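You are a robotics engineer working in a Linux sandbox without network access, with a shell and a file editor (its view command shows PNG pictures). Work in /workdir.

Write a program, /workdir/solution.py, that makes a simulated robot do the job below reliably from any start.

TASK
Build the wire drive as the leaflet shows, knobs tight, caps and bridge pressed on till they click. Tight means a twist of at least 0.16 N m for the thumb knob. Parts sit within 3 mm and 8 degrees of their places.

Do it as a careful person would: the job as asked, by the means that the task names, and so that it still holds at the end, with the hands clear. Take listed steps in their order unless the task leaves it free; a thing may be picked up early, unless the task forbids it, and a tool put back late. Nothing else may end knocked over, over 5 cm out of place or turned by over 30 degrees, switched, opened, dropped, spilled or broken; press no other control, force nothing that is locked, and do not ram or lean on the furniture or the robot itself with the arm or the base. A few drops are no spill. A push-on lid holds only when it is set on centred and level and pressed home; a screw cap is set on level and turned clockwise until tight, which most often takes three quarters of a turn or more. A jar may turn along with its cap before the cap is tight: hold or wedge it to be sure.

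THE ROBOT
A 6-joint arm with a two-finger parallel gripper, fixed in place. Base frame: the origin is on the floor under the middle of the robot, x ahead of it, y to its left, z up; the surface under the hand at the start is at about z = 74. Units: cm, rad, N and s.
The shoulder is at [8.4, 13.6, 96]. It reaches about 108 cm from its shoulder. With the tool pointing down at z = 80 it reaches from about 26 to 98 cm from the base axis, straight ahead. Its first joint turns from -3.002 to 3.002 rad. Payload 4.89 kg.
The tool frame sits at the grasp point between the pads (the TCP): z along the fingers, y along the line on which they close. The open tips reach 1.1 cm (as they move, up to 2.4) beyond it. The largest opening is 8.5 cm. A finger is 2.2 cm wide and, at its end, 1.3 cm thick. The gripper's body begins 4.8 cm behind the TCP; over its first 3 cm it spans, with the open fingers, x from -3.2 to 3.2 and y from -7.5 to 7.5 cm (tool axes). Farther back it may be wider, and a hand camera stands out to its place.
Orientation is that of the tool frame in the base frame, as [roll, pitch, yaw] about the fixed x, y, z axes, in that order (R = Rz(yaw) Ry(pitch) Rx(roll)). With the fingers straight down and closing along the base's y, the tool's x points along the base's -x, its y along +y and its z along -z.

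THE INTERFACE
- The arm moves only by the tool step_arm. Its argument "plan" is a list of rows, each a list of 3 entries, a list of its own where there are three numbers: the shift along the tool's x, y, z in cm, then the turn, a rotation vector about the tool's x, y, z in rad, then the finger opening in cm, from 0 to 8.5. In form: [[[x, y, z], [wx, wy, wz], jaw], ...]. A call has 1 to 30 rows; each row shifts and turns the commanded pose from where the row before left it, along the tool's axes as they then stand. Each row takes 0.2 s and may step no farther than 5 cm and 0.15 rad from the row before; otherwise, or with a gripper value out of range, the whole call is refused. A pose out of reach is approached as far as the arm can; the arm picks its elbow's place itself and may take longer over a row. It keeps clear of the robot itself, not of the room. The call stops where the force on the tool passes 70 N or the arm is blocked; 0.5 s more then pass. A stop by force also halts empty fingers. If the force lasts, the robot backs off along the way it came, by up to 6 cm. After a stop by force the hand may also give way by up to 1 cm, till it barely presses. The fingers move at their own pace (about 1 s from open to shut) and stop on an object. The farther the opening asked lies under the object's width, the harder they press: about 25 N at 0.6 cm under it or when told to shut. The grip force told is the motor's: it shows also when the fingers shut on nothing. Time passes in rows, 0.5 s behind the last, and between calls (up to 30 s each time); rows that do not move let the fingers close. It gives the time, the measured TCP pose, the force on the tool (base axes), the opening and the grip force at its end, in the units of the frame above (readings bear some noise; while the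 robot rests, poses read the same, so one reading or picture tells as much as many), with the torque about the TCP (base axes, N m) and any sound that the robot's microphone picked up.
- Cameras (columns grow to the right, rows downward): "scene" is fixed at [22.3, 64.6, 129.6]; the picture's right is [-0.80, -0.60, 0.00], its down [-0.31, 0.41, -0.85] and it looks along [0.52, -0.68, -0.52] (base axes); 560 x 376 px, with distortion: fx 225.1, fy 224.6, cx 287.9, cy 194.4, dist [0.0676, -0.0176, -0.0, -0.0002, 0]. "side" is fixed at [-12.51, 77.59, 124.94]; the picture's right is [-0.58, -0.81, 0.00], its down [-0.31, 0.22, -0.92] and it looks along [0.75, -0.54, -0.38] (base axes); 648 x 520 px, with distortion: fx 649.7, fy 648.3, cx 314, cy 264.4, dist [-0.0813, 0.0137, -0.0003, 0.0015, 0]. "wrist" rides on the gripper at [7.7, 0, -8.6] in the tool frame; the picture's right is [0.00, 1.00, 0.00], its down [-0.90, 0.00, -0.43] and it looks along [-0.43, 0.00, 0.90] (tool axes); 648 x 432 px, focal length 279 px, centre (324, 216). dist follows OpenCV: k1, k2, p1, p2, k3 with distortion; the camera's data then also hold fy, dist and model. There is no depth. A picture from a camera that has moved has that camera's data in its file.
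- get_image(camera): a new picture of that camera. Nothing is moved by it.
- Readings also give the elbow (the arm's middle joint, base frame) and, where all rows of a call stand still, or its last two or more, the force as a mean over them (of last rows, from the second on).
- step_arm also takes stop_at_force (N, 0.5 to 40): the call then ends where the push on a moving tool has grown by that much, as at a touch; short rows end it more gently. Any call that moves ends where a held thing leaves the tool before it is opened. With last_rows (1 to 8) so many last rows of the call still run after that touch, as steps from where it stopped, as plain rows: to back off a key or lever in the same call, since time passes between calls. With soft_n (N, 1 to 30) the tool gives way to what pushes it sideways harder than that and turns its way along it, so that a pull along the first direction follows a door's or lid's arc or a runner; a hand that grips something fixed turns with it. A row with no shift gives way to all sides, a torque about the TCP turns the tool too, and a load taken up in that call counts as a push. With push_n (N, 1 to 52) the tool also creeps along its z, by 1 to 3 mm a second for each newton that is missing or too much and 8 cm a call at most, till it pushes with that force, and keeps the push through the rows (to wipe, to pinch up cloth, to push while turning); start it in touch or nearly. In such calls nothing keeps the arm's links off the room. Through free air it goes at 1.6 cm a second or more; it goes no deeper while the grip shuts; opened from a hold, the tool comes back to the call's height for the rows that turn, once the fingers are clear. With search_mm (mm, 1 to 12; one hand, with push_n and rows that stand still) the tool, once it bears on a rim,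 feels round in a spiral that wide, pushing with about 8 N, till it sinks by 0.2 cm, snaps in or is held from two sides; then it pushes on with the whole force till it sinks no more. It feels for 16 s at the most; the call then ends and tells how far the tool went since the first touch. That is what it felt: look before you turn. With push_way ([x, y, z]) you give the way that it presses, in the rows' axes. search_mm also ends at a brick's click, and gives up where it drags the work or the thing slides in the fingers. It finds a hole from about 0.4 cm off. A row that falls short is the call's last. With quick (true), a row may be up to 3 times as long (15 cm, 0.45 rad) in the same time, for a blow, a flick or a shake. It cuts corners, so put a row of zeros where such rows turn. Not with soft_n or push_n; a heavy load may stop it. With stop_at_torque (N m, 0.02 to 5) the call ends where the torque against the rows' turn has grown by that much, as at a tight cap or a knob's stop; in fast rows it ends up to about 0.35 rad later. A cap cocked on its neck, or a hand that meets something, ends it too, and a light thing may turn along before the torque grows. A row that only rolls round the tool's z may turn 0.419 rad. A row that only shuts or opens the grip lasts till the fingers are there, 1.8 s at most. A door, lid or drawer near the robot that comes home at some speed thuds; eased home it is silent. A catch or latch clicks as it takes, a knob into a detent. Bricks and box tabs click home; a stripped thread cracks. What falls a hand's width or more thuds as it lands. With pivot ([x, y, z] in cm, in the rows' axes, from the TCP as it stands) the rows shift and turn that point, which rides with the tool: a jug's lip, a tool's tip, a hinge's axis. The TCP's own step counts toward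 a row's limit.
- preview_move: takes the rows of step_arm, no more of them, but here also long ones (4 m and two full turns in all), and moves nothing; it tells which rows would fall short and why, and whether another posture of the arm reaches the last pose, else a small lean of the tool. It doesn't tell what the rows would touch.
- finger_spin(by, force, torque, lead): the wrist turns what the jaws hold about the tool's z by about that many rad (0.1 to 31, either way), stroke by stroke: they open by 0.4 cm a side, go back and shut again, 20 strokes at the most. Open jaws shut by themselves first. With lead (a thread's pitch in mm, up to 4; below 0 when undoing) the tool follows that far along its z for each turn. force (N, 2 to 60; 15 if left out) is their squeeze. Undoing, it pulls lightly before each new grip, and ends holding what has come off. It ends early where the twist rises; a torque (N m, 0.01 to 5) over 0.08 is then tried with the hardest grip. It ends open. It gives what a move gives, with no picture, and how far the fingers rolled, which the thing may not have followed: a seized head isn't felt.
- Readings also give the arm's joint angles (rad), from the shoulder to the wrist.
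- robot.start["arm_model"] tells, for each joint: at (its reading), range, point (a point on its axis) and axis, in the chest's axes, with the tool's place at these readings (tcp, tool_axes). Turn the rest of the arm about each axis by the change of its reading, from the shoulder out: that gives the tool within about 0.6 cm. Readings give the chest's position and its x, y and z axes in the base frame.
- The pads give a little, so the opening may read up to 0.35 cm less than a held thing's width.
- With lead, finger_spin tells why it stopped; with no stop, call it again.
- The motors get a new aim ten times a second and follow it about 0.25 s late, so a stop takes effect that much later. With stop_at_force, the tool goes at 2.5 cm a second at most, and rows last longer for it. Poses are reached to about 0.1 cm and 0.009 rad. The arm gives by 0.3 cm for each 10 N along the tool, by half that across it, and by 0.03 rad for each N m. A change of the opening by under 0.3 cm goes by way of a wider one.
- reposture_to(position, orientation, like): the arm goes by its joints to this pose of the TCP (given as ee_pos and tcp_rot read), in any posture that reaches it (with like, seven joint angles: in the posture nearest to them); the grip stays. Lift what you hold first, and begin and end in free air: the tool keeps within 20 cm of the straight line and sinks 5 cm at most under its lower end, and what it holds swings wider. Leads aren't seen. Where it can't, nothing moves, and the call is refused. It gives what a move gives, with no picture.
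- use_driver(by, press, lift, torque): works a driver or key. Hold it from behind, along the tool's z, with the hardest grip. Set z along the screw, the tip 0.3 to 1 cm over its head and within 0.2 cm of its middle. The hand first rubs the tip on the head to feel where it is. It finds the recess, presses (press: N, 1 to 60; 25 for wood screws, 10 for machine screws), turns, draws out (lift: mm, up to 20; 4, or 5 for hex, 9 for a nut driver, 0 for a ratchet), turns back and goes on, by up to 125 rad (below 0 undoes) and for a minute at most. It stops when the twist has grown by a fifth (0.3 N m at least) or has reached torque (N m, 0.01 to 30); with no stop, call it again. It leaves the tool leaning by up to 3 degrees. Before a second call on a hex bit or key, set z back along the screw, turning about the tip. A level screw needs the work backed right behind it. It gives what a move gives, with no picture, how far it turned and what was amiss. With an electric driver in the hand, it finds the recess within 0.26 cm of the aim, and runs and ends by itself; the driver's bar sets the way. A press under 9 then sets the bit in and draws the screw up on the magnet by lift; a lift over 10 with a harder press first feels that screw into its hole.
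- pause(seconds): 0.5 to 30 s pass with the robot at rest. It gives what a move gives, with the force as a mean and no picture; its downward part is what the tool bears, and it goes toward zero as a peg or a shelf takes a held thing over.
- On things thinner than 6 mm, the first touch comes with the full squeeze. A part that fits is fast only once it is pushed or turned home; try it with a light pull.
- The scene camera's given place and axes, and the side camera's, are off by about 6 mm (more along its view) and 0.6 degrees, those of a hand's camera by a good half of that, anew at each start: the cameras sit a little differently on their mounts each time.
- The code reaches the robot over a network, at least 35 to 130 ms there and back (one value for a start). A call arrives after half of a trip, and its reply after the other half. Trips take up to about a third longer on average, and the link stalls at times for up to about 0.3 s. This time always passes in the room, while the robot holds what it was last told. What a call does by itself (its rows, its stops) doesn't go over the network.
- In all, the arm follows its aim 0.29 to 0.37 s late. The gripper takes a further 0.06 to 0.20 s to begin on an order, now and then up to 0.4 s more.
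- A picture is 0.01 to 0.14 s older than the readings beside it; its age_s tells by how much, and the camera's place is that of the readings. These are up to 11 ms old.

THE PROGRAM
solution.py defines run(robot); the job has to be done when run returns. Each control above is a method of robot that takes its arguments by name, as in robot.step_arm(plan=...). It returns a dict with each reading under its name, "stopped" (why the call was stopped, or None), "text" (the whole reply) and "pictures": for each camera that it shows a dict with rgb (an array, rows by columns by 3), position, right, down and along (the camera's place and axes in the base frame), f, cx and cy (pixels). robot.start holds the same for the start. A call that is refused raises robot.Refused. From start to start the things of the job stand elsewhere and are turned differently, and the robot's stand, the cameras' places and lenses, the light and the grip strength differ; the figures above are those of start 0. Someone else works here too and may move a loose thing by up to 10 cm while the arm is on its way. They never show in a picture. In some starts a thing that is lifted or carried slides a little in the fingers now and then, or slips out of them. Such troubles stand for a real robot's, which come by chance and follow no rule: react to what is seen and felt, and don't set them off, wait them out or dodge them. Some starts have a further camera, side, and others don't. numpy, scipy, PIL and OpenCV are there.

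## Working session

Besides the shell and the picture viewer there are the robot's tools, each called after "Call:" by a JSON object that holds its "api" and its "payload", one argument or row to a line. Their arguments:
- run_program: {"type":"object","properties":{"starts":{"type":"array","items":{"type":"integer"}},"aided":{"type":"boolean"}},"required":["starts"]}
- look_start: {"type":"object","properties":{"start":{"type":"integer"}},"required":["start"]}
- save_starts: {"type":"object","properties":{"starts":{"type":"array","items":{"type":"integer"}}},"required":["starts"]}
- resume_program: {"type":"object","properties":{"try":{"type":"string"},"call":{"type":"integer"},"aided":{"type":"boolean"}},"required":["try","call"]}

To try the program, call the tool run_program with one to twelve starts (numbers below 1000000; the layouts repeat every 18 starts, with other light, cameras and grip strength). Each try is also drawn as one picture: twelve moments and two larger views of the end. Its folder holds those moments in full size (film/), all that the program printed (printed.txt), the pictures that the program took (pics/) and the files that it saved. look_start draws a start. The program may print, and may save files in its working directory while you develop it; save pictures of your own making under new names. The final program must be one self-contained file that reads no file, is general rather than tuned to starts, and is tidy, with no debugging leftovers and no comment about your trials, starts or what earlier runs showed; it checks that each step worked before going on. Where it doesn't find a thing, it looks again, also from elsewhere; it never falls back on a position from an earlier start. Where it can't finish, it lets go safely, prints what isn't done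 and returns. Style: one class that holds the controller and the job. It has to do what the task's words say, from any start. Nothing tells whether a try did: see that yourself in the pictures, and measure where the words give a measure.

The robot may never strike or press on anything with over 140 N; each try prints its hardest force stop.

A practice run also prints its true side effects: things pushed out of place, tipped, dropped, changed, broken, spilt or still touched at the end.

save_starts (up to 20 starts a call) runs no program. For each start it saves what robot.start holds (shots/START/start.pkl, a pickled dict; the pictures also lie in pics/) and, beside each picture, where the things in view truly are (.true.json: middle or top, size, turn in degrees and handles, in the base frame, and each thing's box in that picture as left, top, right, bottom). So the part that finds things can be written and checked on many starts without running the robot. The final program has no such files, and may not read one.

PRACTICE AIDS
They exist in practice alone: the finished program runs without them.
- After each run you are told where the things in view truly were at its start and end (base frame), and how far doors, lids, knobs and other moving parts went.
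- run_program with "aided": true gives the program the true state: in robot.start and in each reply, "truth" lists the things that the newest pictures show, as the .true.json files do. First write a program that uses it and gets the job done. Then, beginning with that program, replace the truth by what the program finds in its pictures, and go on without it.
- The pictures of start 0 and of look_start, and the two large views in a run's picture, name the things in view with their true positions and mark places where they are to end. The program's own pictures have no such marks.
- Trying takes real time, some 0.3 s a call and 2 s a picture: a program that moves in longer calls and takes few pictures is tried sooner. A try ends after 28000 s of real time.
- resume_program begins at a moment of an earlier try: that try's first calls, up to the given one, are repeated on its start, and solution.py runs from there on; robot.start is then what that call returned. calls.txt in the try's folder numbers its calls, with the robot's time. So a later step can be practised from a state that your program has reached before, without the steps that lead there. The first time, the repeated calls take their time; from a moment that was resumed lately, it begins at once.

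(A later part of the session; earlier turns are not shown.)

```bash
cd /workdir/dev; cat p1_geom.py
```

```text
"""Builds the four-roll wire drive in the order of its leaflet.

Everything is found with the hand camera by fitting solid models to the edges in its pictures.
Lengths are in cm and poses are 4 x 4 matrices. The housing's frame has its origin in the middle
pocket, x along the wire, y toward the motor and z up. A part's frame has its origin at the foot
of the hole or block by which it is mounted.
"""
from functools import lru_cache
from itertools import islice, product

import cv2
import numpy as np
from scipy.spatial import ConvexHull, KDTree
from scipy.spatial.transform import Rotation

PI = np.pi


class Record:
    """Named fields."""

    def __init__(self, **fields):
        vars(self).update(fields)


# ---------------------------------------------------------------- poses

def pose(place=(0, 0, 0), turn=(0, 0, 0)):
    """The pose at a place, turned by a rotation vector or by a yaw."""
    out = np.eye(4)
    out[:3, :3] = cv2.Rodrigues(np.array((0, 0, turn) if np.isscalar(turn) else turn, float))[0]
    out[:3, 3] = place
    return out


def inverse(frame):
    out = np.eye(4)
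    out[:3, :3] = frame[:3, :3].T
    out[:3, 3] = -frame[:3, :3].T @ frame[:3, 3]
    return out


def apply(frame, points):
    return np.asarray(points, float) @ frame[:3, :3].T + frame[:3, 3]


def shifted(frame, by):
    out = frame.copy()
    out[:3, 3] += by
    return out


def raised(frame, by):
    return shifted(frame, (0, 0, by))


def backed(hand, by):
    return hand @ pose((0, 0, -by))


def rotvec(frame):
    return Rotation.from_matrix(frame[:3, :3]).as_rotvec()


def yaw_of(frame):
    return np.arctan2(frame[1, 0], frame[0, 0])


def wrap(angle, period=2 * PI):
    return (angle + period / 2) % period - period / 2


def unit(vectors):
    return vectors / np.maximum(np.linalg.norm(vectors, axis=-1, keepdims=True), 1e-9)


DOWN = pose(turn=(0, PI, 0))


def hand_pose(place, yaw, lean=(0, 0)):
    """The tool pointing down, turned by yaw and then leaned about the base's x and y."""
    return pose(place, (lean[0], lean[1], 0)) @ pose(turn=float(yaw)) @ DOWN


def yaw_and_lean(hand):
    across = np.cross((0, 0, -1), hand[:3, 2])
    lean = unit(across) * np.arctan2(np.linalg.norm(across), -hand[2, 2])
    return yaw_of(pose(turn=-lean) @ hand @ DOWN), lean[:2]


# ---------------------------------------------------------------- solid models

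def block(xs, ys, zs):
    return np.array([(x, y, z) for x in xs for y in ys for z in zs], float)


def ring(radius, z, at=(0, 0), sides=32, phase=0.0):
    angles = phase + np.arange(sides) * 2 * PI / sides
    return np.c_[at[0] + radius * np.cos(angles), at[1] + radius * np.sin(angles), np.full(sides, z)]


def post(profile, at=(0, 0), sides=32, phase=0.0):
    """An upright turned solid; profile lists (z, radius)."""
    return np.vstack([ring(radius, z, at, sides, phase) for z, radius in profile])


def rod(profile, height, sides=24, phase=0.0):
    """A turned solid along x; profile lists (x, radius)."""
    return post(profile, (0, height), sides, phase)[:, [2, 0, 1]]


def edge_samples(start, end, spacing):
    count = max(1, round(np.linalg.norm(end - start) / spacing))
    return start + np.outer((np.arange(count) + 0.5) / count, end - start)


def model(solids, holes=(), spacing=0.2):
    """Convex solids and the rims of holes in their tops and bottoms, with points along all of their edges."""
    rows, planes = [], []
    for index, corners in enumerate(solids):
        hull = ConvexHull(corners)
        planes.append(np.unique(hull.equations.round(6), axis=0))
        normals = hull.equations[:, :3]
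        for face, neighbours in enumerate(hull.neighbors):
            for opposite, other in enumerate(neighbours):
                bend = normals[face] @ normals[other]
                if other > face and bend < 0.9999:
                    start, end = corners[np.delete(hull.simplices[face], opposite)]
                    rows += [(*point, *unit(end - start), *normals[face], *normals[other], bend < 0.8, index)
                             for point in edge_samples(start, end, spacing)]
    for index, rim in enumerate(holes, len(solids)):
        out = (0, 0, 1 if rim[0, 2] > 0.1 else -1)
        for start, end in zip(rim, np.roll(rim, 1, axis=0)):
            rows += [(*point, *unit(end - start), *out, *out, True, index)
                     for point in edge_samples(start, end, spacing)]
    rows = np.array(rows, float)
    return Record(solids=solids, holes=holes, planes=planes, corners=np.vstack(solids), points=rows[:, :3],
                  tangents=rows[:, 3:6], normals=rows[:, 6:12].reshape(-1, 2, 3), crease=rows[:, 12] > 0,
                  owner=rows[:, 13].astype(int), bias=np.zeros(len(rows)))


def lying(kind, turn):
    """A part turned in some way, with its middle over the origin and its lowest corner at height zero."""
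    return shifted(turn, (*-apply(turn, kind.middle)[:2], -apply(turn, kind.corners)[:, 2].min()))


def resting_poses(kind):
    """The poses in which a part can lie on a level bench, upright first."""
    faces = ConvexHull(kind.corners).equations
    heights = -(faces[:, :3] @ kind.middle + faces[:, 3])
    feet = kind.middle + heights[:, None] * faces[:, :3]
    stable = ((feet @ faces[:, :3].T + faces[:, 3]).max(1) < 1e-6) & (heights < 2.3)
    downs = [np.array([0.0, 0, -1])]
    for down in faces[stable][np.argsort(heights[stable]), :3]:
        down = np.array([np.hypot(*down[:2]), 0, down[2]]) if kind.symmetry > 2 else down
        if all(down @ other < 0.8 for other in downs):
            downs.append(down)
    return [lying(kind, pose(turn=Rotation.align_vectors([(0, 0, -1)], [down])[0].as_rotvec())) for down in downs]


def pinch(width, axes, *points):
    """Where a part can be held: across one axis, or from all round in the plane of two."""
    basis = np.eye(3)[["xyz".index(axis) for axis in axes]]
    ways = ring(1, 0, sides=24 if len(axes) == 2 else 2)[:, :len(axes)] @ basis
    return [Record(point=np.array(point, float), width=width, axis=way, flat=len(axes) == 1)
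            for point in points for way in ways]


def kind_of_part(name, colour, symmetry, solids, holes, pinches):
    """A part's model. symmetry tells in how many equal steps it may be turned about its z."""
    kind = model(solids, holes)
    kind.name, kind.colour, kind.symmetry, kind.pinches = name, colour, symmetry, pinches
    kind.middle = np.average([corners.mean(0) for corners in solids], 0,
                             [ConvexHull(corners).volume for corners in solids])
    kind.radius = np.linalg.norm(kind.corners - kind.middle, axis=1).max()
    kind.rests = resting_poses(kind)
    return kind


def bore(radius, heights, at=(0, 0), sides=20, phase=0.0):
    return [ring(radius, z, at, sides, phase) for z in heights]


def guide(name, colour, symmetry, half, tubes):
    return kind_of_part(name, colour, symmetry,
                        [block((-half, half), (-0.6, 0.6), (0, 2.6))] + [rod(tube, 1.6) for tube in tubes], [],
                        pinch(1.2, "y", (0, 0, 1.7), (0, 0, 0.9)) + pinch(2.6, "z", (0, 0, 1.3))
                        + pinch(2 * half, "x", *block((0,), (-0.3, 0.3), (0.4, 2.3)))
                        + pinch(0.8, "yz", *block((half + 1.4, 3.3 * half), (0,), (1.6,))))


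def roll(name, symmetry, radius, holes):
    kind = kind_of_part(name, "grey", symmetry, [post([(0, radius), (1.2, radius)], sides=48)], holes,
                        pinch(2 * radius, "xy", (0, 0, 0.6), (0, 0, 0.95)) + pinch(1.2, "z", *ring(1.4, 0.6, sides=8)))
    kind.rests = [rest for rest in kind.rests if rest[2, 2] > -0.5]
    return kind


def red_arm(name, side):
    def prong(inner, outer):
        return np.vstack([block((inner, outer), (0.05, 1.03), (2.23, 3.0)),
                          block((outer, (inner + outer) / 2), (0.05, 1.03), (3.38,))])

    solids = [block((-1.09, 8.49), (-1.69, 1.09), (0, 0.96)),
              post([(0.96, 0.47), (3.03, 0.47), (3.18, 0.32)], (3.2, -0.72), 20),
              block((6.36, 8.24), (0.05, 1.03), (0.96, 2.23)), prong(6.93, 6.36), prong(7.67, 8.24)]
    return kind_of_part(name, "red", 1, [corners * (side, 1, 1) for corners in solids], bore(0.44, (0.96, 0)),
                        pinch(0.98, "xy", (side * 3.2, -0.72, 2.2)) + pinch(1.9, "x", (side * 7.3, 0.54, 2.2))
                        + pinch(2.8, "y", (side * 4.8, -0.3, 0.5), (side * 1.2, -0.3, 0.5))
                        + pinch(1.0, "z", *block((side * 1.4, side * 5.0), (-1.2, 0.6), (0.48,))))


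ROUND = 36
END_TUBES = [(1.2, 0.4), (4.8, 0.4), (5.4, 0.15)], [(-2.2, 0.4), (-1.2, 0.4)], [(-2.8, 0.6), (-2.2, 0.4)]
INLET = guide("inlet guide", "blue", 1, 1.2, END_TUBES)
OUTLET = guide("outlet guide", "yellow", 1, 1.2, END_TUBES)
MIDDLE = guide("middle guide", "grey", 2, 0.8,
               [[(side * 0.8, 0.4), (side * 2.6, 0.4), (side * 3.2, 0.15)] for side in (-1, 1)])
DRIVE_ROLL = roll("drive roll", 6, 1.97, bore(0.83, (1.2, 0), sides=6, phase=PI / 6))
PRESSURE_ROLL = roll("pressure roll", ROUND, 1.98, bore(0.52, (1.2, 0)))
KNOB = kind_of_part("thumb knob", "grey", ROUND, [post([(0, 1.05), (1.0, 1.05)]), post([(1.0, 1.23), (2.04, 1.23)])],
                    bore(0.4, (0,)), pinch(2.48, "xy", (0, 0, 1.5), (0, 0, 1.15))
                    + pinch(2.04, "z", (0, 0, 1.02), *ring(0.7, 1.02, sides=8)))
LEFT_ARM = red_arm("left red arm", -1)
RIGHT_ARM = red_arm("right red arm", 1)
BRIDGE = kind_of_part("green bridge", "green", 2, [block((-2.09, 2.09), (-0.79, 0.79), (0, 1.66))],
                      bore(0.44, (0,), (-1.3, 0)) + bore(0.44, (0,), (1.3, 0)),
                      pinch(4.2, "x", (0, 0, 0.83)) + pinch(1.6, "y", *block((-1.6, 0, 1.6), (0,), (0.83,)))
                      + pinch(1.7, "z", *block((-1.6, 0, 1.6), (0,), (0.83,))))
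CAP = kind_of_part("yellow cap", "yellow", ROUND, [post([(0, 0.94), (1.15, 0.94), (1.29, 0.8)])], bore(0.52, (0,)),
                   pinch(1.88, "xy", (0, 0, 0.65), (0, 0, 1.0))
                   + pinch(1.3, "z", (0, 0, 0.65), *ring(0.65, 0.65, sides=8)))
TENSIONER = kind_of_part(
    "tensioner", "grey", 1,
    [post([(0, 0.82), (1.39, 0.82)]), rod([(0.75, 0.26), (7.35, 0.26)], 0.89), rod([(7.35, 0.7), (7.5, 0.7)], 0.89),
     rod([(7.5, 0.28), (9.8, 0.28)], 0.89), rod([(9.8, 0.96), (12.38, 0.96)], 0.89, 8, PI / 8)], bore(0.4, (1.39, 0)),
    pinch(1.66, "xy", (0, 0, 0.7)) + pinch(0.55, "yz", (5.5, 0, 0.89)) + pinch(1.8, "y", (11, 0, 0.89))
    + pinch(1.8, "z", (11, 0, 0.89)))
KINDS = [INLET, MIDDLE, OUTLET, DRIVE_ROLL, KNOB, LEFT_ARM, RIGHT_ARM, BRIDGE, PRESSURE_ROLL, CAP, TENSIONER]
GUIDES = [INLET, MIDDLE, OUTLET]
FLAT_SIDED = [*GUIDES, BRIDGE]
SNAPPING = [BRIDGE, CAP]
RED_ARMS = [LEFT_ARM, RIGHT_ARM]


def pocket(x, half):
    outer = half + 0.25
    return [block((x - outer, x + outer), (side * 0.68, side * 0.91), (0, 0.42)) for side in (-1, 1)] + \
           [block((x + side * half, x + side * outer), (-0.68, 0.68), (0, 0.42)) for side in (-1, 1)]


def housing():
    solids = [block((-13.43, 13.43), (-5.53, 5.88), (-2.55, -0.14))] + pocket(0, 0.86)
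    for side in (-1, 1):
        shaft, pivot, anchor = (side * 4.5, -2.11), (side * 1.3, 2.73), (side * 8.6, -3.27)
        solids += pocket(side * 11.22, 1.28) + [
            post([(0, 1.18), (0.98, 1.18)], shaft),
            post([(0.98, 0.79), (1.95, 0.79), (2.15, 0.6)], shaft, 6, PI / 6),
            post([(2.15, 0.29), (2.88, 0.29), (3.0, 0.19)], shaft, 16),
            post([(0, 0.39), (2.85, 0.39), (3.0, 0.25)], pivot, 20),
            post([(0, 0.74), (1.7, 0.74)], anchor, 24),
            post([(1.7, 0.34), (3.45, 0.34), (3.6, 0.21)], anchor, 20),
            block((side * 6.0, side * 7.2), (3.92, 4.52), (0, 0.48)),
            block((side * 7.4, side * 8.2), (0.43, 0.91), (0, 0.33))]
    return model(solids, spacing=0.25)


HOUSING = housing()
HOUSING_HEIGHT = 3.0
HOUSING_FOOT = model([block((-15.5, 15.5), (-4.6, 4.8), (-3, -2.55)),
                      post([(5.0, 1.4), (12.0, 1.4)], (3.0, -1.5), 16)[:, [0, 2, 1]]], spacing=0.3)
HOUSING_FOOT.points = np.vstack([HOUSING_FOOT.points,
                                 block(np.arange(-13, 13.1, 0.65), np.arange(-5, 5.5, 0.65), (-0.1,))])
LEAFLET_SLOPE = pose(turn=(PI / 3, 0, 0))
LEAFLET = model([apply(LEAFLET_SLOPE, block((-21, 21), (0, 30), (-0.1, 0)))], spacing=0.8)
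LEAFLET_STAND = model([np.vstack([LEAFLET.corners, block((-21, 21), (22,), (0,))])], spacing=0.8)
LEAFLET_STAND.points = np.vstack([LEAFLET_STAND.points,
                                  apply(LEAFLET_SLOPE, block(np.arange(-20, 21), np.arange(1, 30), (0,)))])


def seats():
    """Where the parts go, in the leaflet's order.

    entry is how high a part stands when it meets its pin or pocket, and depth how high when the hand has done
    lowering it. It is held by its first pinch with the finger tips at a point, closing at a turn from its y.
    """
    def seat(kind, place, yaw, entry, point, turn, depth=0.0):
        width = kind.pinches[0].width
        tool = np.add(point, (0, 0, finger_reach(width)))
        return Record(kind=kind, place=pose(place, float(yaw)), entry=entry, depth=depth, width=width, frame=None,
                      tries=0, grips=[hand_pose(tool, turn + flip) for flip in (0, PI)])

    sides = (-1, 1)
    return [seat(INLET, (-11.22, -0.06, 0), 0, 0.42, (0, 0, 1.0), 0),
            seat(MIDDLE, (0, -0.06, 0), 0, 0.42, (0, 0, 1.0), 0),
            seat(OUTLET, (11.22, -0.06, 0), PI, 0.42, (0, 0, 1.0), 0),
            *(seat(DRIVE_ROLL, (side * 4.5, -2.11, 1.0), 0, 2.0, (0, 0, 0.35), 0) for side in sides),
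            *(seat(KNOB, (side * 4.5, -2.11, 2.2), 0, 0.8, (0, 0, 0.5), PI / 2, 0.6) for side in sides),
            *(seat(kind, (side * 1.3, 2.73, 0), side * 0.008, 3.0, (side * 3.2, -0.72, 1.35), PI / 2)
              for side, kind in zip(sides, RED_ARMS)),
            seat(BRIDGE, (0, 2.73, 1.8), 0, 1.2, (0, 0, 0.4), PI / 2),
            *(seat(PRESSURE_ROLL, (side * 4.5, 2.02, 1.0), 0, 2.2, (0, 0, 0.35), -side * 0.75, 1.1) for side in sides),
            *(seat(CAP, (side * 4.5, 2.02, 2.25), 0, 0.95, (0, 0, 0.4), -side * 0.7) for side in sides),
            *(seat(TENSIONER, (side * 8.6, -3.27, 1.7), PI / 2, 1.9, (0, 0, 0.4), 0) for side in sides)]


# ---------------------------------------------------------------- pictures

CAMERA = np.array([[0, -0.9027, -0.4303, 7.69], [1, 0, 0, 0], [0, -0.4303, 0.9027, -8.56], [0, 0, 0, 1]])


def finger_reach(opening):
    """How far the finger tips stand beyond the TCP."""
    return np.interp(opening, (0, 1.5, 3, 4.5, 6.5, 8.5), (2.42, 2.45, 2.37, 2.2, 1.77, 1.1))


def finger_boxes(opening, margin=0.0):
    """The fingers' pads and knuckles as (x, y, z) ranges in the tool frame."""
    half, tip = opening / 2, finger_reach(opening)
    return [((-x - margin, x + margin), sorted((side * (half + inner), side * (half + outer + margin))),
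             (tip - back, tip - front + margin))
            for side in (-1, 1)
            for x, inner, outer, front, back in ((1.1, -margin, 0.75, 0, 3.8), (0.8, 0, 1.3, 0.2, 3.8),
                                                 (2.0, -0.3, 1.6, 3.7, 7.5), (1.4, 0, 3.0, 4.3, 7.5))]


def hand_boxes(opening):
    """The whole gripper with its camera."""
    half = 5.6 + 0.22 * opening
    return finger_boxes(opening) + [((-3.2, 3.2), (-half, half), (-8, -4.8)), ((-4.5, 4.5), (-7.5, 7.5), (-20, -7.8)),
                                    ((0, 10.5), (-3, 3), (-13, -7))]


@lru_cache(64)
def hand_corners(opening):
    return np.vstack([block(*box) for box in hand_boxes(opening)])


def lowest(hand, opening):
    """The height of the gripper's lowest corner."""
    return (hand_corners(opening) @ hand[2, :3]).min() + hand[2, 3]


def gap_to(boxes, points):
    """The least distance from points to boxes; below zero inside."""
    boxes = np.array(boxes)
    beyond = np.maximum(boxes[:, :, 0] - points[:, None], points[:, None] - boxes[:, :, 1])
    return (np.linalg.norm(beyond.clip(0), axis=2) + beyond.max(2).clip(None, 0)).min(initial=9)


def project(view, points):
    local = apply(inverse(view.camera), points)
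    return view.centre + view.focal * local[..., :2] / np.maximum(local[..., 2:], 1e-3)


def on_level(view, pixel, z):
    """The point at a height that a pixel shows."""
    ray = view.camera[:3, :3] @ np.r_[(pixel - view.centre) / view.focal, 1]
    return view.camera[:3, 3] + ray * (z - view.camera[2, 3]) / min(ray[2], -0.01)


def outline(view, solids, frame, mask, value):
    """Paints the silhouettes of solids into a mask of the picture."""
    for corners in solids:
        pixels = np.clip(project(view, apply(frame, corners)), -2000, 2000).astype(np.float32)
        cv2.fillConvexPoly(mask, (cv2.convexHull(pixels) * 16).astype(np.int32), value, shift=4)
    return mask


def sample(image, pixels, order=cv2.INTER_LINEAR):
    pixels = pixels.astype(np.float32)
    return cv2.remap(image, pixels[..., 0], pixels[..., 1], order)


def hidden(points, eye, planes, skin=0.03):
    """Which points lie behind or inside one of the convex solids."""
    out = np.zeros(len(points), bool)
    for faces in planes:
        at_point = points @ faces[:, :3].T + faces[:, 3] + skin
        rate = faces[:, :3] @ eye + faces[:, 3] + skin - at_point
        cross = -at_point / np.where(np.abs(rate) < 1e-9, 1e-9, rate)
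        out |= np.where(rate < 0, cross, 0).max(1).clip(0) < np.where(rate >= 0, cross, 1).min(1).clip(None, 1)
    return out


def edges_in(view, shape, frame, others, span):
    """The model's edge points that a picture shows, with the edge strength across each of them."""
    eye = apply(inverse(frame), view.camera[:3, 3])
    facing = np.einsum("nkd,nd->nk", shape.normals, eye - shape.points) > 0
    rim = facing[:, 0] != facing[:, 1]
    ids = np.flatnonzero(rim | (shape.crease & facing.any(1)))
    world = apply(frame, shape.points[ids])
    pixels = project(view, world)
    seen = sample(view.free, pixels[None], cv2.INTER_NEAREST)[0] > 0
    seen[seen] = ~hidden(shape.points[ids[seen]], eye, shape.planes)
    for other, where in others:
        around = project(view, apply(where, other.corners))
        if seen.any() and (around.min(0) < pixels.max(0)).all() and (around.max(0) > pixels.min(0)).all():
            back = inverse(where)
            seen[seen] = ~hidden(apply(back, world[seen]), apply(back, view.camera[:3, 3]), other.planes, -0.03)
    along = project(view, world + 0.01 * shape.tangents[ids] @ frame[:3, :3].T) - pixels
    seen &= np.linalg.norm(along, axis=1) * np.linalg.norm(world - view.camera[:3, 3], axis=1) > 0.003 * view.focal
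    if seen.sum() < 4:
        return None
    ids, world, pixels, along = ids[seen], world[seen], pixels[seen], unit(along[seen])
    across = along[:, ::-1] * (-1, 1)
    steps = np.arange(-2 * span - 2, 2 * span + 3) / 2
    line = pixels[:, None] + (shape.bias[ids, None] + steps)[..., None] * across[:, None]
    colours = sum(sample(view.image, line + side * along[:, None], cv2.INTER_CUBIC) for side in (-1, 0, 1)) / 3
    change = np.linalg.norm(colours[:, 3:-1] - colours[:, 1:-3], axis=2)
    level = cv2.blur(colours.max(2), (9, 1))[:, 2:-2]
    slope = np.stack([((project(view, world + 0.01 * axis) - pixels) * across).sum(1) / 0.01 for axis in np.eye(3)], 1)
    return Record(view=view, ids=ids, world=world, pixels=pixels, across=across, slope=slope, rim=rim[ids],
                  change=change, strength=change / (change + 0.1 * level + 4), span=span)


def nearest_edges(edges, width):
    """The offset in pixels from each model point to its likeliest picture edge, and that edge's strength."""
    change = edges.change
    offsets = np.arange(1, change.shape[1] - 1) / 2 - edges.span
    peak = (change[:, 1:-1] >= change[:, :-2]) & (change[:, 1:-1] > change[:, 2:])
    merit = peak * edges.strength[:, 1:-1] ** 2 * np.exp(-0.5 * (offsets / width) ** 2)
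    rows, best = np.arange(len(change)), merit.argmax(1)
    before, top, after = (change[rows, best + k] for k in range(3))
    fine = np.clip((before - after) / np.minimum(2 * (before + after - 2 * top), -1e-6), -0.5, 0.5)
    return offsets[best] + fine / 2, edges.strength[rows, best + 1] * peak[rows, best]


def edge_weights(offset, strength, width):
    return strength ** 2 / (1 + (offset / width) ** 2) ** 2


def leverage(edges, frame):
    """Pixels that each edge point moves for shifts along and turns about a frame's axes."""
    return np.c_[edges.slope @ frame[:3, :3], np.cross(edges.world - frame[:3, 3], edges.slope) @ frame[:3, :3]]


def gather(views, shape, frame, others, span):
    return [edges for edges in (edges_in(view, shape, frame, others, span) for view in views) if edges]


def upright_at(frame, shape):
    return pose(apply(frame, (shape.corners.min(0) + shape.corners.max(0)) / 2))


def nudged(frame, about, step):
    return about @ pose(step[:3], step[3:]) @ inverse(about) @ frame


def sweep(views, shape, frame, ranges, others=(), about=None, count=11):
    """The pose, within ranges of the six freedoms, at which the model lies on the strongest edges."""
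    about = upright_at(frame, shape) if about is None else about
    steps = np.stack(np.meshgrid(*[np.linspace(-size, size, count) if size else [0.0] for size in ranges]), -1)
    steps = steps.reshape(-1, 6)
    merit = np.zeros(len(steps))
    for edges in gather(views, shape, frame, others, 24):
        some = slice(None, None, 1 + len(edges.ids) // 300)
        moves = steps @ leverage(edges, about)[some].T
        blur = max(1.0, 2 * np.abs(moves).max(0).mean() / count)
        strength = cv2.GaussianBlur(edges.strength[some], (0, 1), blur) * np.where(edges.rim[some], 1, 0.5)[:, None]
        columns = np.clip(np.rint(2 * (moves + edges.span)).astype(int), 0, strength.shape[1] - 1)
        merit += strength[np.arange(len(strength)), columns].sum(1)
    return nudged(frame, about, steps[merit.argmax()]) if merit.any() else frame


def refine(views, shape, frame, spread, others=(), about=None, expected=None, widths=(2.0, 1.2, 0.8, 0.6)):
    """Draws the model onto the nearest edges. spread tells how far each freedom may stray from the expected pose."""
    about = upright_at(frame, shape) if about is None else about
    expected = frame if expected is None else expected
    free = np.flatnonzero(spread)
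    stiffness = np.diag(1 / np.array(spread, float)[free] ** 2)
    for width in widths:
        astray = inverse(about) @ frame @ inverse(expected) @ about
        normal, pull = stiffness.copy(), -stiffness @ np.r_[astray[:3, 3], rotvec(astray)][free]
        for edges in gather(views, shape, frame, others, 6):
            offset, strength = nearest_edges(edges, 1.5 * width)
            lever = leverage(edges, about)[:, free]
            weighted = lever.T * edge_weights(offset, strength, width)
            normal += weighted @ lever
            pull += weighted @ offset
        step = np.zeros(6)
        step[free] = np.linalg.solve(normal, pull)
        frame = nudged(frame, about, step)
    return frame


def agreement(views, shape, frame, others=(), owner=None):
    """How well the model's outline and holes lie on picture edges, from 0 to 1."""
    marks = []
    for edges in gather(views, shape, frame, others, 4):
        offset, strength = nearest_edges(edges, 1.5)
        owners = shape.owner[edges.ids]
        counted = edges.rim | (owners >= len(shape.solids)) if owner is None else owners == owner
        marks += list((np.minimum(1, strength / 0.55) ** 2 * np.exp(-0.5 * (offset / 0.9) ** 2))[counted])
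    return np.mean(marks) if len(marks) >= 8 else 0.0


def traced(view, shape, frame):
    """A copy of a model that keeps only the edges which a picture shows, and expects them just as it shows them."""
    edges = edges_in(view, shape, frame, (), 4)
    if edges is None:
        return shape
    offset, strength = nearest_edges(edges, 2.0)
    clear = (strength > 0.3) & (np.abs(offset) < 2.8)
    kept = {name: getattr(shape, name)[edges.ids[clear]] for name in ("points", "tangents", "normals", "crease", "owner")}
    return Record(**{**vars(shape), **kept, "bias": offset[clear]})


def make_view(picture, mount, opening):
    """A hand camera picture with the tool's pose and a mask of what the gripper leaves free."""
    told = np.eye(4)
    told[:3, :3] = Rotation.from_matrix(np.array([picture[k] for k in ("right", "down", "along")]).T).as_matrix()
    told[:3, 3] = picture["position"]
    view = Record(picture=picture, image=picture["rgb"].astype(np.float32), told=told, camera=told @ mount,
                  hand=told @ inverse(CAMERA), opening=opening, focal=picture["f"],
                  centre=np.array([picture["cx"], picture["cy"]]) - 0.5)
    view.free = np.zeros(view.image.shape[:2], np.uint8)
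    view.free[4:335, 4:-4] = 1
    margin = 0.06 if np.any(mount != np.eye(4)) else 0.6
    outline(view, [block(*box) for box in finger_boxes(opening, margin)], view.hand, view.free, 0)
    return view
```

```bash
cd /workdir/dev; cat p4_look.py p5_pick.py; cat ev.sh mk.sh ld.py; ls /workdir /workdir/tries 2>/dev/null | head -60
```

```text
    # ------------------------------------------------------------ keeping clear

    def fixtures(self):
        """The shapes and poses of the housing, the leaflet and the parts that are mounted."""
        things = [(HOUSING, self.housing), (HOUSING_FOOT, self.housing), (LEAFLET_STAND, self.leaflet)]
        return [thing for thing in things if thing[1] is not None] + [(seat.kind, seat.frame) for seat in self.mounted]

    def things(self, without=None):
        return self.fixtures() + [(part.kind, part.frame) for part in self.loose if part is not without]

    def obstacles(self, without=None):
        return np.vstack([apply(frame, shape.points) for shape, frame in self.things(without)])

    def clearance(self, hand, opening, points):
        """The least gap between points and the gripper, or between points or the bench and the wrist."""
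        local, joints = apply(inverse(hand), points), self.posture(hand).joints
        near = (np.abs(local[:, :2]) < 13).all(1) & (local[:, 2] < 5)
        high = points[points[:, 2] > joints[:, 2].min() - 10]
        wrist = np.linalg.norm(high[:, None] - joints, axis=2).min(initial=joints[:, 2].min() - self.bench) - 7
        return min(wrist, gap_to(hand_boxes(opening), local[near]))

    def over(self, hand):
        """A pose at travelling height, above another as nearly as the arm can."""
        low = lowest(hand, self.jaw)
        if self.held:
            low = min(low, apply(hand @ self.held.frame, self.held.kind.corners)[:, 2].min())
        hand = raised(hand, max(0, self.bench + CRUISE - low))
        inward = unit((self.arm.base - hand[:3, 3]) * (1, 1, 0))
        return next((shifted(hand, inward * by) for by in np.arange(0, 15, 0.5)
                     if self.posture(shifted(hand, inward * by)).spare > 0.3), hand)

    def path_gap(self, way):
        """The least gap between the leaflet and the hand, with what it holds, along a way."""
        points, gaps = apply(self.leaflet, LEAFLET_STAND.points), []
        for start, end in zip(map(self.coordinates, way), map(self.coordinates, way[1:])):
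            count = 2 + int(np.linalg.norm((end - start) * (1, 1, 1, 10, 20, 20)) / 3)
            for point in np.linspace(start, end, count):
                hand = hand_pose(point[:3], point[3], point[4:])
                gaps.append(self.clearance(hand, self.jaw, points))
                if self.held:
                    corners = apply(self.held.frame, self.held.kind.corners)
                    gaps.append(gap_to([np.c_[corners.min(0), corners.max(0)]], apply(inverse(hand), points)))
        return min(gaps)

    def travel(self, goal, jaw=None):
        """Goes up, across and down to a pose, passing in front of the leaflet."""
        if jaw is not None:
            self.jaw = jaw
        start, end = self.over(self.aim), self.over(goal)
        way = [start, end]
        if self.leaflet is not None:
            enough = min(3, self.path_gap([start, start]) - 0.3, self.path_gap([end, end]) - 0.3)
            for lane in np.arange(max(start[0, 3], end[0, 3]), 45, -4):
                if self.path_gap(way) >= enough:
                    break
                way = [start, *(shifted(hand, (min(0, lane - hand[0, 3]), 0, 0)) for hand in (start, end)), end]
        return self.move(*way, goal, stride=2.4 if self.held else 4.8, rest=1)

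    # ------------------------------------------------------------ looking

    def look_from(self, hands):
        views = []
        for hand in hands:
            self.travel(hand, jaw=0)
            views.append(self.picture())
        return views

    def survey(self):
        """Finds the housing and the leaflet, calibrates the camera on the housing and lists the parts."""
        views = []
        self.move(raised(self.aim, max(0, self.bench + 33 - self.aim[2, 3])), jaw=0)
        for turn in (0.0, 0.2, -0.2):
            views += self.look_from(self.survey_poses(turn))
            self.tone = bench_tone(views)
            for view in views:
                view.colours = colours(view, self.tone)
            self.housing, self.leaflet = find_housing(views, self.bench), find_leaflet(views, self.bench)
            if self.housing is not None and self.leaflet is not None:
                break
        if self.housing is None:
            raise Trouble("the housing was not found")
        views += self.measure_housing()
        views = [make_view(view.picture, self.mount, view.opening) for view in views]
        if self.leaflet is not None:
            self.leaflet = refine(views, LEAFLET, self.leaflet, (1, 1, 0, 0, 0, 0.1), widths=(3, 2, 1.2, 0.8))
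        for seat in self.seats:
            seat.frame = self.housing @ seat.place
        self.study(views)
        self.ground = ConvexHull(self.obstacles()[:, :2]).equations
        self.work_views = self.look_at_work()
        self.clarity = agreement(self.work_views, HOUSING, self.housing)

    def measure_housing(self):
        hands = [self.viewpoint(apply(self.housing, (x, 0, 0)), distance, yaw_of(self.housing) + PI / 2 + yaw, lean)
                 for x, distance, yaw, lean in ((0, 32, 0, (0, 0)), (-6, 19, -1.4, (0, 0)), (0, 26, -2.4, (0, 0)),
                                                (4, 22, -0.7, (0, -0.3)), (-5, 21, 0, (0.35, 0)),
                                                (5, 21, 0.4, (-0.35, 0)), (6, 19, 1.6, (0, 0)), (0, 24, 2.6, (0, 0)))]
        views = self.look_from(hand for hand in hands
                               if self.reachable(hand) and self.clearance(hand, 0, self.obstacles()) > 2.5)
        self.housing, self.mount = calibrate(views, self.housing, self.mount)
        if agreement(views, HOUSING, self.housing) < 0.35:
            raise Trouble("the housing could not be measured")
        self.bench = self.housing[2, 3] - HOUSING_HEIGHT
        return views

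    def study(self, views):
        """Brings the list of loose parts up to date with new pictures."""
        fixtures = self.fixtures()
        for view in views:
            view.colours, view.open = colours(view, self.tone), view.free.copy()
        for shape, frame in fixtures:
            rule_out(views, shape, frame)
        doubtful = []
        for part in self.loose:
            near = showing(views, middle_of(part), part.kind.radius)
            match, sight = overlap(near, part.kind, part.frame)
            closer = near and distance_to(near[0], middle_of(part)) < min(CLOSE, 0.75 * part.distance)
            if sight > 0.7 and (match < 0.65 or closer) and not part.examined:
                doubtful.append((part, near))
            else:
                rule_out(views, part.kind, part.frame)
        kinds = [kind for kind in KINDS if any(seat.kind is kind for seat in self.open_seats())]
        found = find_parts(views, self.bench, kinds, self.upset, fixtures)
        for part, near in doubtful:
            if any(np.linalg.norm(middle_of(new) - middle_of(part)) < 2.5 for new in found):
                self.forget(part)
            else:
                self.remeasure(part, near)
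        self.loose += found

    def remeasure(self, part, views):
        """Fits a known part to the edges in new pictures, or forgets it if it is no longer there."""
        frame = settle(views, part.kind, part.frame, self.fixtures(), 0.5)
        distance = distance_to(views[0], middle_of(part))
        if agreement(views, part.kind, frame, self.fixtures()) < 0.55:
            self.forget(part)
        elif distance < max(CLOSE, part.distance):
            part.frame, part.distance = frame, distance

    def forget(self, part):
        self.loose = [other for other in self.loose if other is not part]

    def open_seats(self):
        return [seat for seat in self.seats if seat not in self.mounted]

    def look_at(self, spot, distance, bearings, slant=0.55):
        """Pictures of a spot at a slant, from those bearings that the arm can take, counted from its own."""
        out, points, hands = unit((spot - self.arm.base)[:2]), self.obstacles(), []
        for bearing in np.arctan2(out[1], out[0]) + np.array(bearings):
            tries = (self.viewpoint(spot, distance + back, bearing, lean * out[::-1] * (1, -1), aside)
                     for lean, aside, back in product((0, 0.25, 0.5, -0.3), (slant, -slant), (0, 5, 10)))
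            hands += islice((hand for hand in tries if self.reachable(hand) and self.clearance(hand, 0, points) > 2), 1)
        return self.look_from(hands)

    def look_at_work(self):
        """Pictures of the whole housing, from the same four places each time."""
        return self.look_at(apply(self.housing, (0, 0, 1)), 27, (-2.35, -0.8, 0.8, 2.35), slant=0.5)

    def look_closely(self, spot):
        """Pictures of a spot from three sides and from above."""
        return self.look_at(spot, 21, ALL_ROUND) + self.look_at(spot, 24, (0,), slant=0)

    def examine(self, part):
        """Tells from close by whether a supposed part on the bench is one, and which way up it lies."""
        spot = middle_of(part)
        views = self.look_closely(spot)
        self.forget(part)
        self.study(views)
        if views and all(np.linalg.norm(middle_of(other) - spot) > 2 for other in self.loose):
            self.loose.append(part)
            self.remeasure(part, views)
        for other in self.loose:
            if np.linalg.norm(middle_of(other) - spot) < 3:
                other.examined = True
                if other.kind.symmetry > 2 and abs(other.frame[2, 2]) < 0.5:
                    other.frame = fit_any_way(views, other.kind, turned_over(other.kind, other.frame), self.fixtures())

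    def pin_down(self, kind, frames):
        """A part at any slant near one of some poses, measured from close by, or None."""
        views, others = self.look_closely(apply(frames[0], kind.middle)), self.things()
        frame = fit_any_way(views, kind, frames, others)
        mark = agreement(views, kind, frame, others) / self.clarity
        return Record(kind=kind, frame=frame, mark=1 + mark, distance=0, examined=True) if mark > 0.8 else None

    def find_fallen(self, kind, views):
        """Looks for a part on or against the housing, where pictures of the work have changed."""
        others = self.things()
        fits = [fit_freely(views, kind, frame, others) for frame in filling_poses(views, kind, self.housing)]
        marks = [min(0.6, changed_share(views, kind, fit)) + agreement(views, kind, fit, others) for fit in fits]
        best = fits[np.argmax(marks)]
        gap = KDTree(self.obstacles()).query(apply(best, kind.points))[0].min()
        if max(marks) > 0.95 and (gap < 0.6 or apply(best, kind.middle)[2] > self.housing[2, 3]):
            part = self.pin_down(kind, turned_over(kind, best))
            if part:
                self.loose.append(part)

    def search_housing(self, kind):
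        """Looks whether a part fell onto the housing, or knocked a guide out of its pocket. Gives the pictures."""
        views = self.look_at_work()
        mark_changes(self.work_views, views, self.housing)
        for view in views:
            view.colours = colours(view, self.tone)
        self.find_fallen(kind, views)
        self.confirm_guides(views)
        return views

    def missing(self, kind):
        return sum(part.kind is kind for part in self.loose) < sum(seat.kind is kind for seat in self.open_seats())

    def search_views(self, kind):
        """Pictures from round the place where a part was lost, and then of the whole bench from ever new places."""
        if self.lost_at is not None:
            spot, self.lost_at = np.r_[self.lost_at[:2], self.bench], None
            if (np.abs(apply(inverse(self.housing), spot)[:2]) < (24, 16)).all():
                yield self.search_housing(kind)
            yield self.look_at(spot, 30, ALL_ROUND)
            yield self.look_at(spot, 42, (-1, 1))
        self.upset.append(kind)
        self.searches += 1
        self.loose = [part for part in self.loose if part.examined or part.kind.colour != kind.colour]
        yield self.look_from(self.survey_poses(wrap(0.17 * self.searches, 0.45)))
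        yield self.search_housing(kind)

    def search(self, kind):
        for views in self.search_views(kind):
            known = list(self.loose)
            self.study(views)
            for part in sorted(self.loose, key=lambda part: -part.mark):
                if part.kind is kind and part in self.loose and part not in known:
                    self.examine(part)
                    if not self.missing(kind):
                        break
            if not self.missing(kind):
                return
        raise Trouble(f"the {kind.name} was not found")

    # ------------------------------------------------------------ picking up

    def room_for(self, hand, width, points, tight=False):
        """The widest opening with which the hand can come to a pose, and a mark for how much room it has."""
        if not (self.reachable(hand) and self.reachable(backed(hand, STAND_OFF), 0.5)):
            return None
        for margin, least in [(1.4, 0.3), (1.0, 0.3), (0.7, 0.3)] + [(0.5, 0.05)] * tight:
            gap = self.clearance(hand, width + margin, points)
            if gap > least:
                gap = min(gap, self.clearance(backed(hand, STAND_OFF / 2), width + margin, points))
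                return Record(opening=width + margin, mark=margin + min(gap, 1.0)) if gap > least else None
        return None

    def plan_mounting_grip(self, part, seat):
        """The best way to take an upright part so that it can go straight to its seat, or None."""
        if part.frame[2, 2] < 0.99:
            return None
        points, plans = self.obstacles(part), []
        for grip in seat.grips:
            if not self.reachable(seat.frame @ grip):
                continue
            for turn in np.arange(part.kind.symmetry) * 2 * PI / part.kind.symmetry:
                frame = part.frame @ pose(turn=turn)
                plan = self.room_for(frame @ grip, seat.width, points)
                if plan:
                    rolls = [self.posture(hand).roll for hand in (self.aim, frame @ grip, seat.frame @ grip)]
                    plan.mark -= 0.1 * abs(rolls[1] - rolls[0]) + 0.05 * abs(rolls[2] - rolls[1])
                    plan.mark -= max(0, np.abs(rolls[1:]).max() - 2.3)
                    plan.turn, plan.grip, plan.width = pose(turn=turn), grip, seat.width
                    plan.flat, plan.rest = part.kind in FLAT_SIDED, None
                    plans.append(plan)
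        return max(plans, key=lambda plan: plan.mark, default=None)

    def other_grips(self, part):
        """All poses of the hand, upright or leaning, in which it can close on a part as it lies."""
        own, floor = apply(part.frame, part.kind.points), apply(part.frame, part.kind.corners)[:, 2].min()
        for pinch in part.kind.pinches:
            across, square = part.frame[:3, :3] @ pinch.axis, pose(apply(part.frame, pinch.point))
            if abs(across[2]) > 0.6:
                continue
            sideways = unit(np.cross(across, (0, 0, -1)))
            square[:3, :3] = np.c_[sideways, across, np.cross(sideways, across)]
            wide = own[np.abs((own - square[:3, 3]) @ across) > pinch.width / 2 + 0.08]
            reach, fingers = finger_reach(pinch.width), finger_boxes(pinch.width + 0.3)
            for lean, offset in product(np.linspace(-0.96, 0.96, 13), (0, 0.5, -0.5, 0.85, -0.85)):
                for depth in (0.8, 0.6, 0.45, 0.3, 0.15):
                    hand = square @ pose(turn=(0, lean, 0)) @ pose((offset, 0, depth - reach))
                    if lowest(hand, pinch.width + 0.7) > floor + 0.25 \
                            and gap_to(fingers, apply(inverse(hand), wide)) > 0.12:
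                        lever = abs(np.cross(middle_of(part) - square[:3, 3], across)[2])
                        mark = depth - 0.6 * abs(offset) - abs(lean) - abs(across[2]) - 0.05 * lever
                        yield Record(hand=hand, pinch=pinch, mark=mark)
                        if middle_of(part)[2] < self.housing[2, 3] - 0.8:
                            break

    @staticmethod
    def best_rest(part, grip):
        """The most upright rest to which a grip can bring a part, or None.

        A squat part may be let go a little above the bench and at a slant, short of the turn that it needs.
        """
        kind, found = part.kind, []
        for rest in kind.rests:
            up, size = part.frame[:3, :3] @ rest[2, :3], np.ptp(apply(rest, kind.corners), axis=0)
            axis, angle = unit(np.cross(up, (0, 0, 1))), np.arccos(np.clip(up[2], -1, 1))
            gain, squat = 5 * (rest[2, 2] - part.frame[2, 2]), min(1.3, size[:2].min() / size[2])
            for short in np.arange(0, min(angle, squat) / 3 + 0.01, 0.1) if angle < 2.2 else ():
                slanted = lying(kind, pose(turn=axis * (angle - short)) @ part.frame)
                hand = slanted @ inverse(part.frame) @ grip.hand
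                fall = max(0, 0.15 - lowest(hand, grip.pinch.width + 1))
                if hand[2, 2] < -0.5 and fall < 0.9 * squat:
                    found.append(Record(rest=lying(kind, pose(turn=axis * angle) @ part.frame), slanted=slanted,
                                        mark=gain + 3 * (gain > 1) - 4 * short - 4 * fall - hand[2, 2]))
        return max(found, key=lambda choice: choice.mark, default=None)

    def shifting_grips(self, part):
        """The grips with which a part can be put down again, the best first. One that was used before counts less."""
        grips = []
        for grip in self.other_grips(part):
            plan = self.best_rest(part, grip)
            if plan:
                plan.turn, plan.grip = np.eye(4), inverse(part.frame) @ grip.hand
                plan.width, plan.flat = grip.pinch.width, grip.pinch.flat
                plan.mark += grip.mark - 0.7 * sum(np.abs(plan.grip - used).max() < 0.5 for used in self.used_grips)
                grips.append(plan)
        return sorted(grips, key=lambda grip: -grip.mark)

    def plan_shifting_grip(self, part, grips):
        """The best of some grips for a part that is too far, too hemmed in or toppled, or None."""
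        points, plans = self.obstacles(part), []
        near = points[np.linalg.norm(points - middle_of(part), axis=1) < part.kind.radius + 2.5][::3]
        for grip in grips:
            if any(plan.mark > grip.mark + 2.1 for plan in plans) or len(plans) == 40:
                break
            hand = part.frame @ grip.grip
            room = gap_to(finger_boxes(grip.width + 0.5), apply(inverse(hand), near)) > 0 \
                and self.room_for(hand, grip.width, points, tight=True)
            if room and lowest(hand, room.opening) > self.bench + 0.15:
                effort = 0.05 * abs(self.posture(hand).roll) + 0.15 * np.linalg.norm(rotvec(inverse(self.aim) @ hand))
                plans.append(Record(**{**vars(grip), "opening": room.opening, "mark": grip.mark + room.mark - effort}))
        return max(plans, key=lambda plan: plan.mark, default=None)

    def choose(self, seat):
        """A loose part for a seat and a plan for taking it. One that lies on the housing comes first."""
        parts = sorted((part for part in self.loose if part.kind is seat.kind), key=lambda part: -part.mark)
        parts = [part for part in parts if middle_of(part)[2] > self.bench + 1.6] \
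            or parts[:sum(other.kind is seat.kind for other in self.open_seats())]
        parts.sort(key=lambda part: np.linalg.norm(middle_of(part) - self.aim[:3, 3]))
        for planner in (lambda part: self.plan_mounting_grip(part, seat),
                        lambda part: self.plan_shifting_grip(part, self.shifting_grips(part))):
            for part in parts:
                plan = planner(part)
                if plan:
                    return part, plan
        self.forget(parts[0])
        if parts[0].examined:
            self.nudge(parts[0])
        self.lose(seat.kind, middle_of(parts[0]), "lay where the fingers could not take it")

    def nudge(self, part):
        """Drags a hemmed-in part toward free space, under the tips of the shut fingers."""
        points, own = self.obstacles(), apply(part.frame, part.kind.points)
        tree, chance, drags = KDTree(points), np.random.default_rng(), []
        tops, body = own[own[:, 2] > own[:, 2].max() - 0.1], own[own[:, 2] > own[:, 2].min() + 0.3][::4]
        for top, way in zip(chance.choice(tops, 400), chance.choice(ring(3, 0), 400)):
            hand = hand_pose(top + (0, 0, finger_reach(0) - 0.1), chance.uniform(-PI, PI))
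            steps = np.outer(np.linspace(0, 1, 7), way)
            if self.reachable(raised(hand, STAND_OFF)) and self.reachable(shifted(hand, way)) \
                    and all(self.clearance(shifted(hand, step), 0, points) > 0.1 for step in steps[::2]):
                drags.append((sum((tree.query(body + step)[0] < 0.25).sum() for step in steps), hand, way))
        if drags:
            _, hand, way = min(drags, key=lambda drag: drag[0])
            self.travel(raised(hand, 1.5), jaw=0)
            self.move(raised(hand, -0.5), stride=0.15, stop_at_force=3)
            self.move(shifted(self.aim, way - (0, 0, 0.15)), stride=0.3, stop_at_force=10)
            self.move(raised(self.aim, 3), stride=1)

    def fetch(self, seat):
        """Looks closely at a part for a seat and takes it, first shifting or righting it if need be."""
        kind, seen_from = seat.kind, np.eye(4)
        for _ in range(16):
            if self.missing(kind):
                self.search(kind)
            part, plan = self.choose(seat)
            stand = backed(part.frame @ plan.turn @ plan.grip, STAND_OFF)
            off, seen_from = inverse(stand) @ seen_from, np.eye(4)
            if kind in self.upset and not part.examined:
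                self.lost_at = middle_of(part)
                self.examine(part)
            elif np.linalg.norm(off[:3, 3]) > 1.2 or np.linalg.norm(rotvec(off)) > 0.3 or part.distance > CLOSE + 5:
                self.travel(stand, jaw=plan.opening)
                self.look_over(part)
                seen_from = self.hand
            else:
                self.grasp(part, plan)
                if plan.rest is None:
                    return
                self.used_grips.append(plan.grip)
                self.set_down(seat, plan.rest, plan.slanted)
        raise Trouble(f"no good hold was found on the {kind.name}")

    def look_over(self, part):
        """Measures a part from close by and notes what has changed round it."""
        view, self.lost_at = self.picture(), middle_of(part)
        if part.examined or part.distance < CLOSE:
            self.remeasure(part, [view])
        self.study([view])
        if part in self.loose and part.distance > CLOSE:
            self.remeasure(part, [view])

    def grasp(self, part, plan):
        hand = part.frame @ plan.turn @ plan.grip
        self.move(backed(hand, STAND_OFF - 1), jaw=plan.opening)
        self.move(hand, stride=0.5, stop_at_force=6)
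        self.forget(part)
        if (inverse(hand) @ self.hand)[2, 3] < -0.35:
            self.lose(part.kind, middle_of(part), "was not where the fingers came down")
        self.servo(hand, 0.12, 2)
        self.move(jaw=plan.width - 1.0, rest=1)
        if abs(self.opening - plan.width) > 0.3 or self.reply["grip_force"] < 10:
            self.move(jaw=plan.opening, rest=1)
            self.lose(part.kind, middle_of(part), "was not between the fingers")
        off = inverse(self.hand) @ hand
        within = pose((off[0, 3], 0, off[2, 3]), rotvec(off) * (0, 1, 0) if plan.flat else rotvec(off))
        self.held = Record(kind=part.kind, frame=within @ inverse(plan.grip), width=self.opening, flat=plan.flat,
                           origin=part)
        view = self.picture()
        self.held.shape = traced(view, part.kind, view.hand @ self.held.frame)
        self.move(raised(self.aim, 1.5), stride=1)

    def release(self, margin=0.6):
        """Opens a little and draws back along the fingers."""
        width, self.held = self.opening, None
        self.move(jaw=width + margin, rest=1)
        self.move(backed(self.aim, 3), stride=1)

    def free_spots(self, kind, points):
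        """Spots of the bench between the things on it and well within reach, the clearest and nearest first."""
        spots = block(np.arange(36, 100, 2.0), np.arange(-50, 80, 2.0), (self.bench,))
        spots = spots[(spots[:, :2] @ self.ground[:, :2].T + self.ground[:, 2]).max(1) < -2]
        reach = np.linalg.norm((spots - self.arm.base)[:, :2], axis=1)
        spots = spots[(reach > 48) & (reach < 88 - kind.radius)]
        room = KDTree(points[:, :2]).query(spots[:, :2])[0]
        cost = np.linalg.norm(spots - self.hand[:3, 3], axis=1) - 12 * np.minimum(room, max(kind.radius + 2, 7))
        return spots[np.argsort(cost)][:150]

    def free_place(self, seat, rest, slanted):
        """The held part where it can next be taken well, or else where it came from, and the hand that puts it there."""
        kind, points, upright = self.held.kind, self.obstacles(), rest[2, 2] > 0.99
        grips = [] if upright else self.shifting_grips(Record(kind=kind, frame=raised(rest, self.bench)))
        righting = [grip for grip in grips if grip.rest[2, 2] > rest[2, 2] + 0.2][:12]
        now = yaw_of(self.hand @ self.held.frame @ inverse(slanted))
        for spot, turn in product(self.free_spots(kind, points), (0, 0.8, -0.8, 1.6, -1.6, 2.4, -2.4, PI)):
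            part = Record(kind=kind, frame=pose(spot, now + turn) @ rest, mark=2, distance=np.inf, examined=False)
            hand = pose(spot, now + turn) @ slanted @ inverse(self.held.frame)
            if self.reachable(hand, 3) and self.reachable(backed(hand, STAND_OFF), 3) \
                    and self.reachable(self.over(hand)) and self.clearance(hand, self.opening + 1, points) > 1:
                plan = self.plan_mounting_grip(part, seat) or self.plan_shifting_grip(part, righting)
                if plan and plan.mark > 1.5 or not (upright or righting):
                    return part, hand
        return self.held.origin, self.held.origin.frame @ inverse(self.held.frame)

    def set_down(self, seat, rest, slanted):
        """Puts the held part on the bench, to be taken anew."""
        part, hand = self.free_place(seat, rest, slanted)
        least = max(-0.8, self.bench + 0.15 - lowest(hand, self.opening + 1))
        self.travel(raised(hand, max(least, 0) + 1.5))
        self.move(raised(hand, least), stride=0.2, stop_at_force=3)
        self.loose.append(part)
        self.release(1.0)
#!/bin/bash
# ev.sh run : only the eventful lines
for d in /workdir/runs/$1*; do echo "== $d"; awk '
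/^#/{h=$0;next}
/!!|search|study|twist [TN]|push_n|lower False|hold.*False|END|Traceback|Error|retake|mark=0.[0-5]|off=0.[2-9]|off=[1-9]|hold.*\] \[.* 0\.[2-9][0-9]*\] \[|force on the tool/{ if(h!=""){print h;h=""} print }' $d/log.txt | grep -v 'minmark' | sed -e 's/stopped in row [0-9]*: //; s/; the commanded pose.*//; s/step_arm //' | cut -c1-${2:-170}; done
#!/bin/bash
# mk.sh tailfile : solution.py = core + dev tail
cd /workdir/dev; cat p1_*.py p2_*.py p2b_*.py p[3-8]_*.py > core.py; cat core.py "$@" > ../solution.py
from dbg import *
import core as G, os
def run(r):
    d=glob.glob(f'/workdir/runs/{r}*')[0]
    R=G.Record(d=d,cal=pickle.load(open(d+'/cal.pkl','rb')),pics=pickle.load(open(d+'/pics.pkl','rb')))
    R.files=dict(zip(sorted(R.pics),sorted(f for f in glob.glob(d+'/pics/*_wrist.png') if '/000_' not in f)))
    def view(n):
        v=G.make_view(loadpic(R.files[n]),R.cal['mount'],R.pics[n]['opening']); v.info=R.pics[n]; v.n=n; return v
    R.view=view; return R
def builder(R,call):
    class Rb: start=pickle.load(open('/workdir/shots/0/start.pkl','rb'))
    b=G.WireDriveBuilder(Rb); d=pickle.loads(pickle.load(open(R.d+'/snaps.pkl','rb'))[call])
    vars(b).update(d); b.arm=G.Record(**d['arm']); b.loose=[G.Record(**{**p,'kind':G.KINDS[p['kind']]}) for p in d['loose']]
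    b.mounted=[b.seats[i] for i in d['mounted']]; b.upset=[G.KINDS[i] for i in d['upset']]; b.hand=b.aim.copy()
    for x in b.seats: x.frame=b.housing@x.place
    return b
/workdir:
a.png
b.png
dev
dev_bak_013
dev_bak_021
dev_bak_024
log.txt
m0.png
m1.png
pics
runs
shots
solution.py
start0
```

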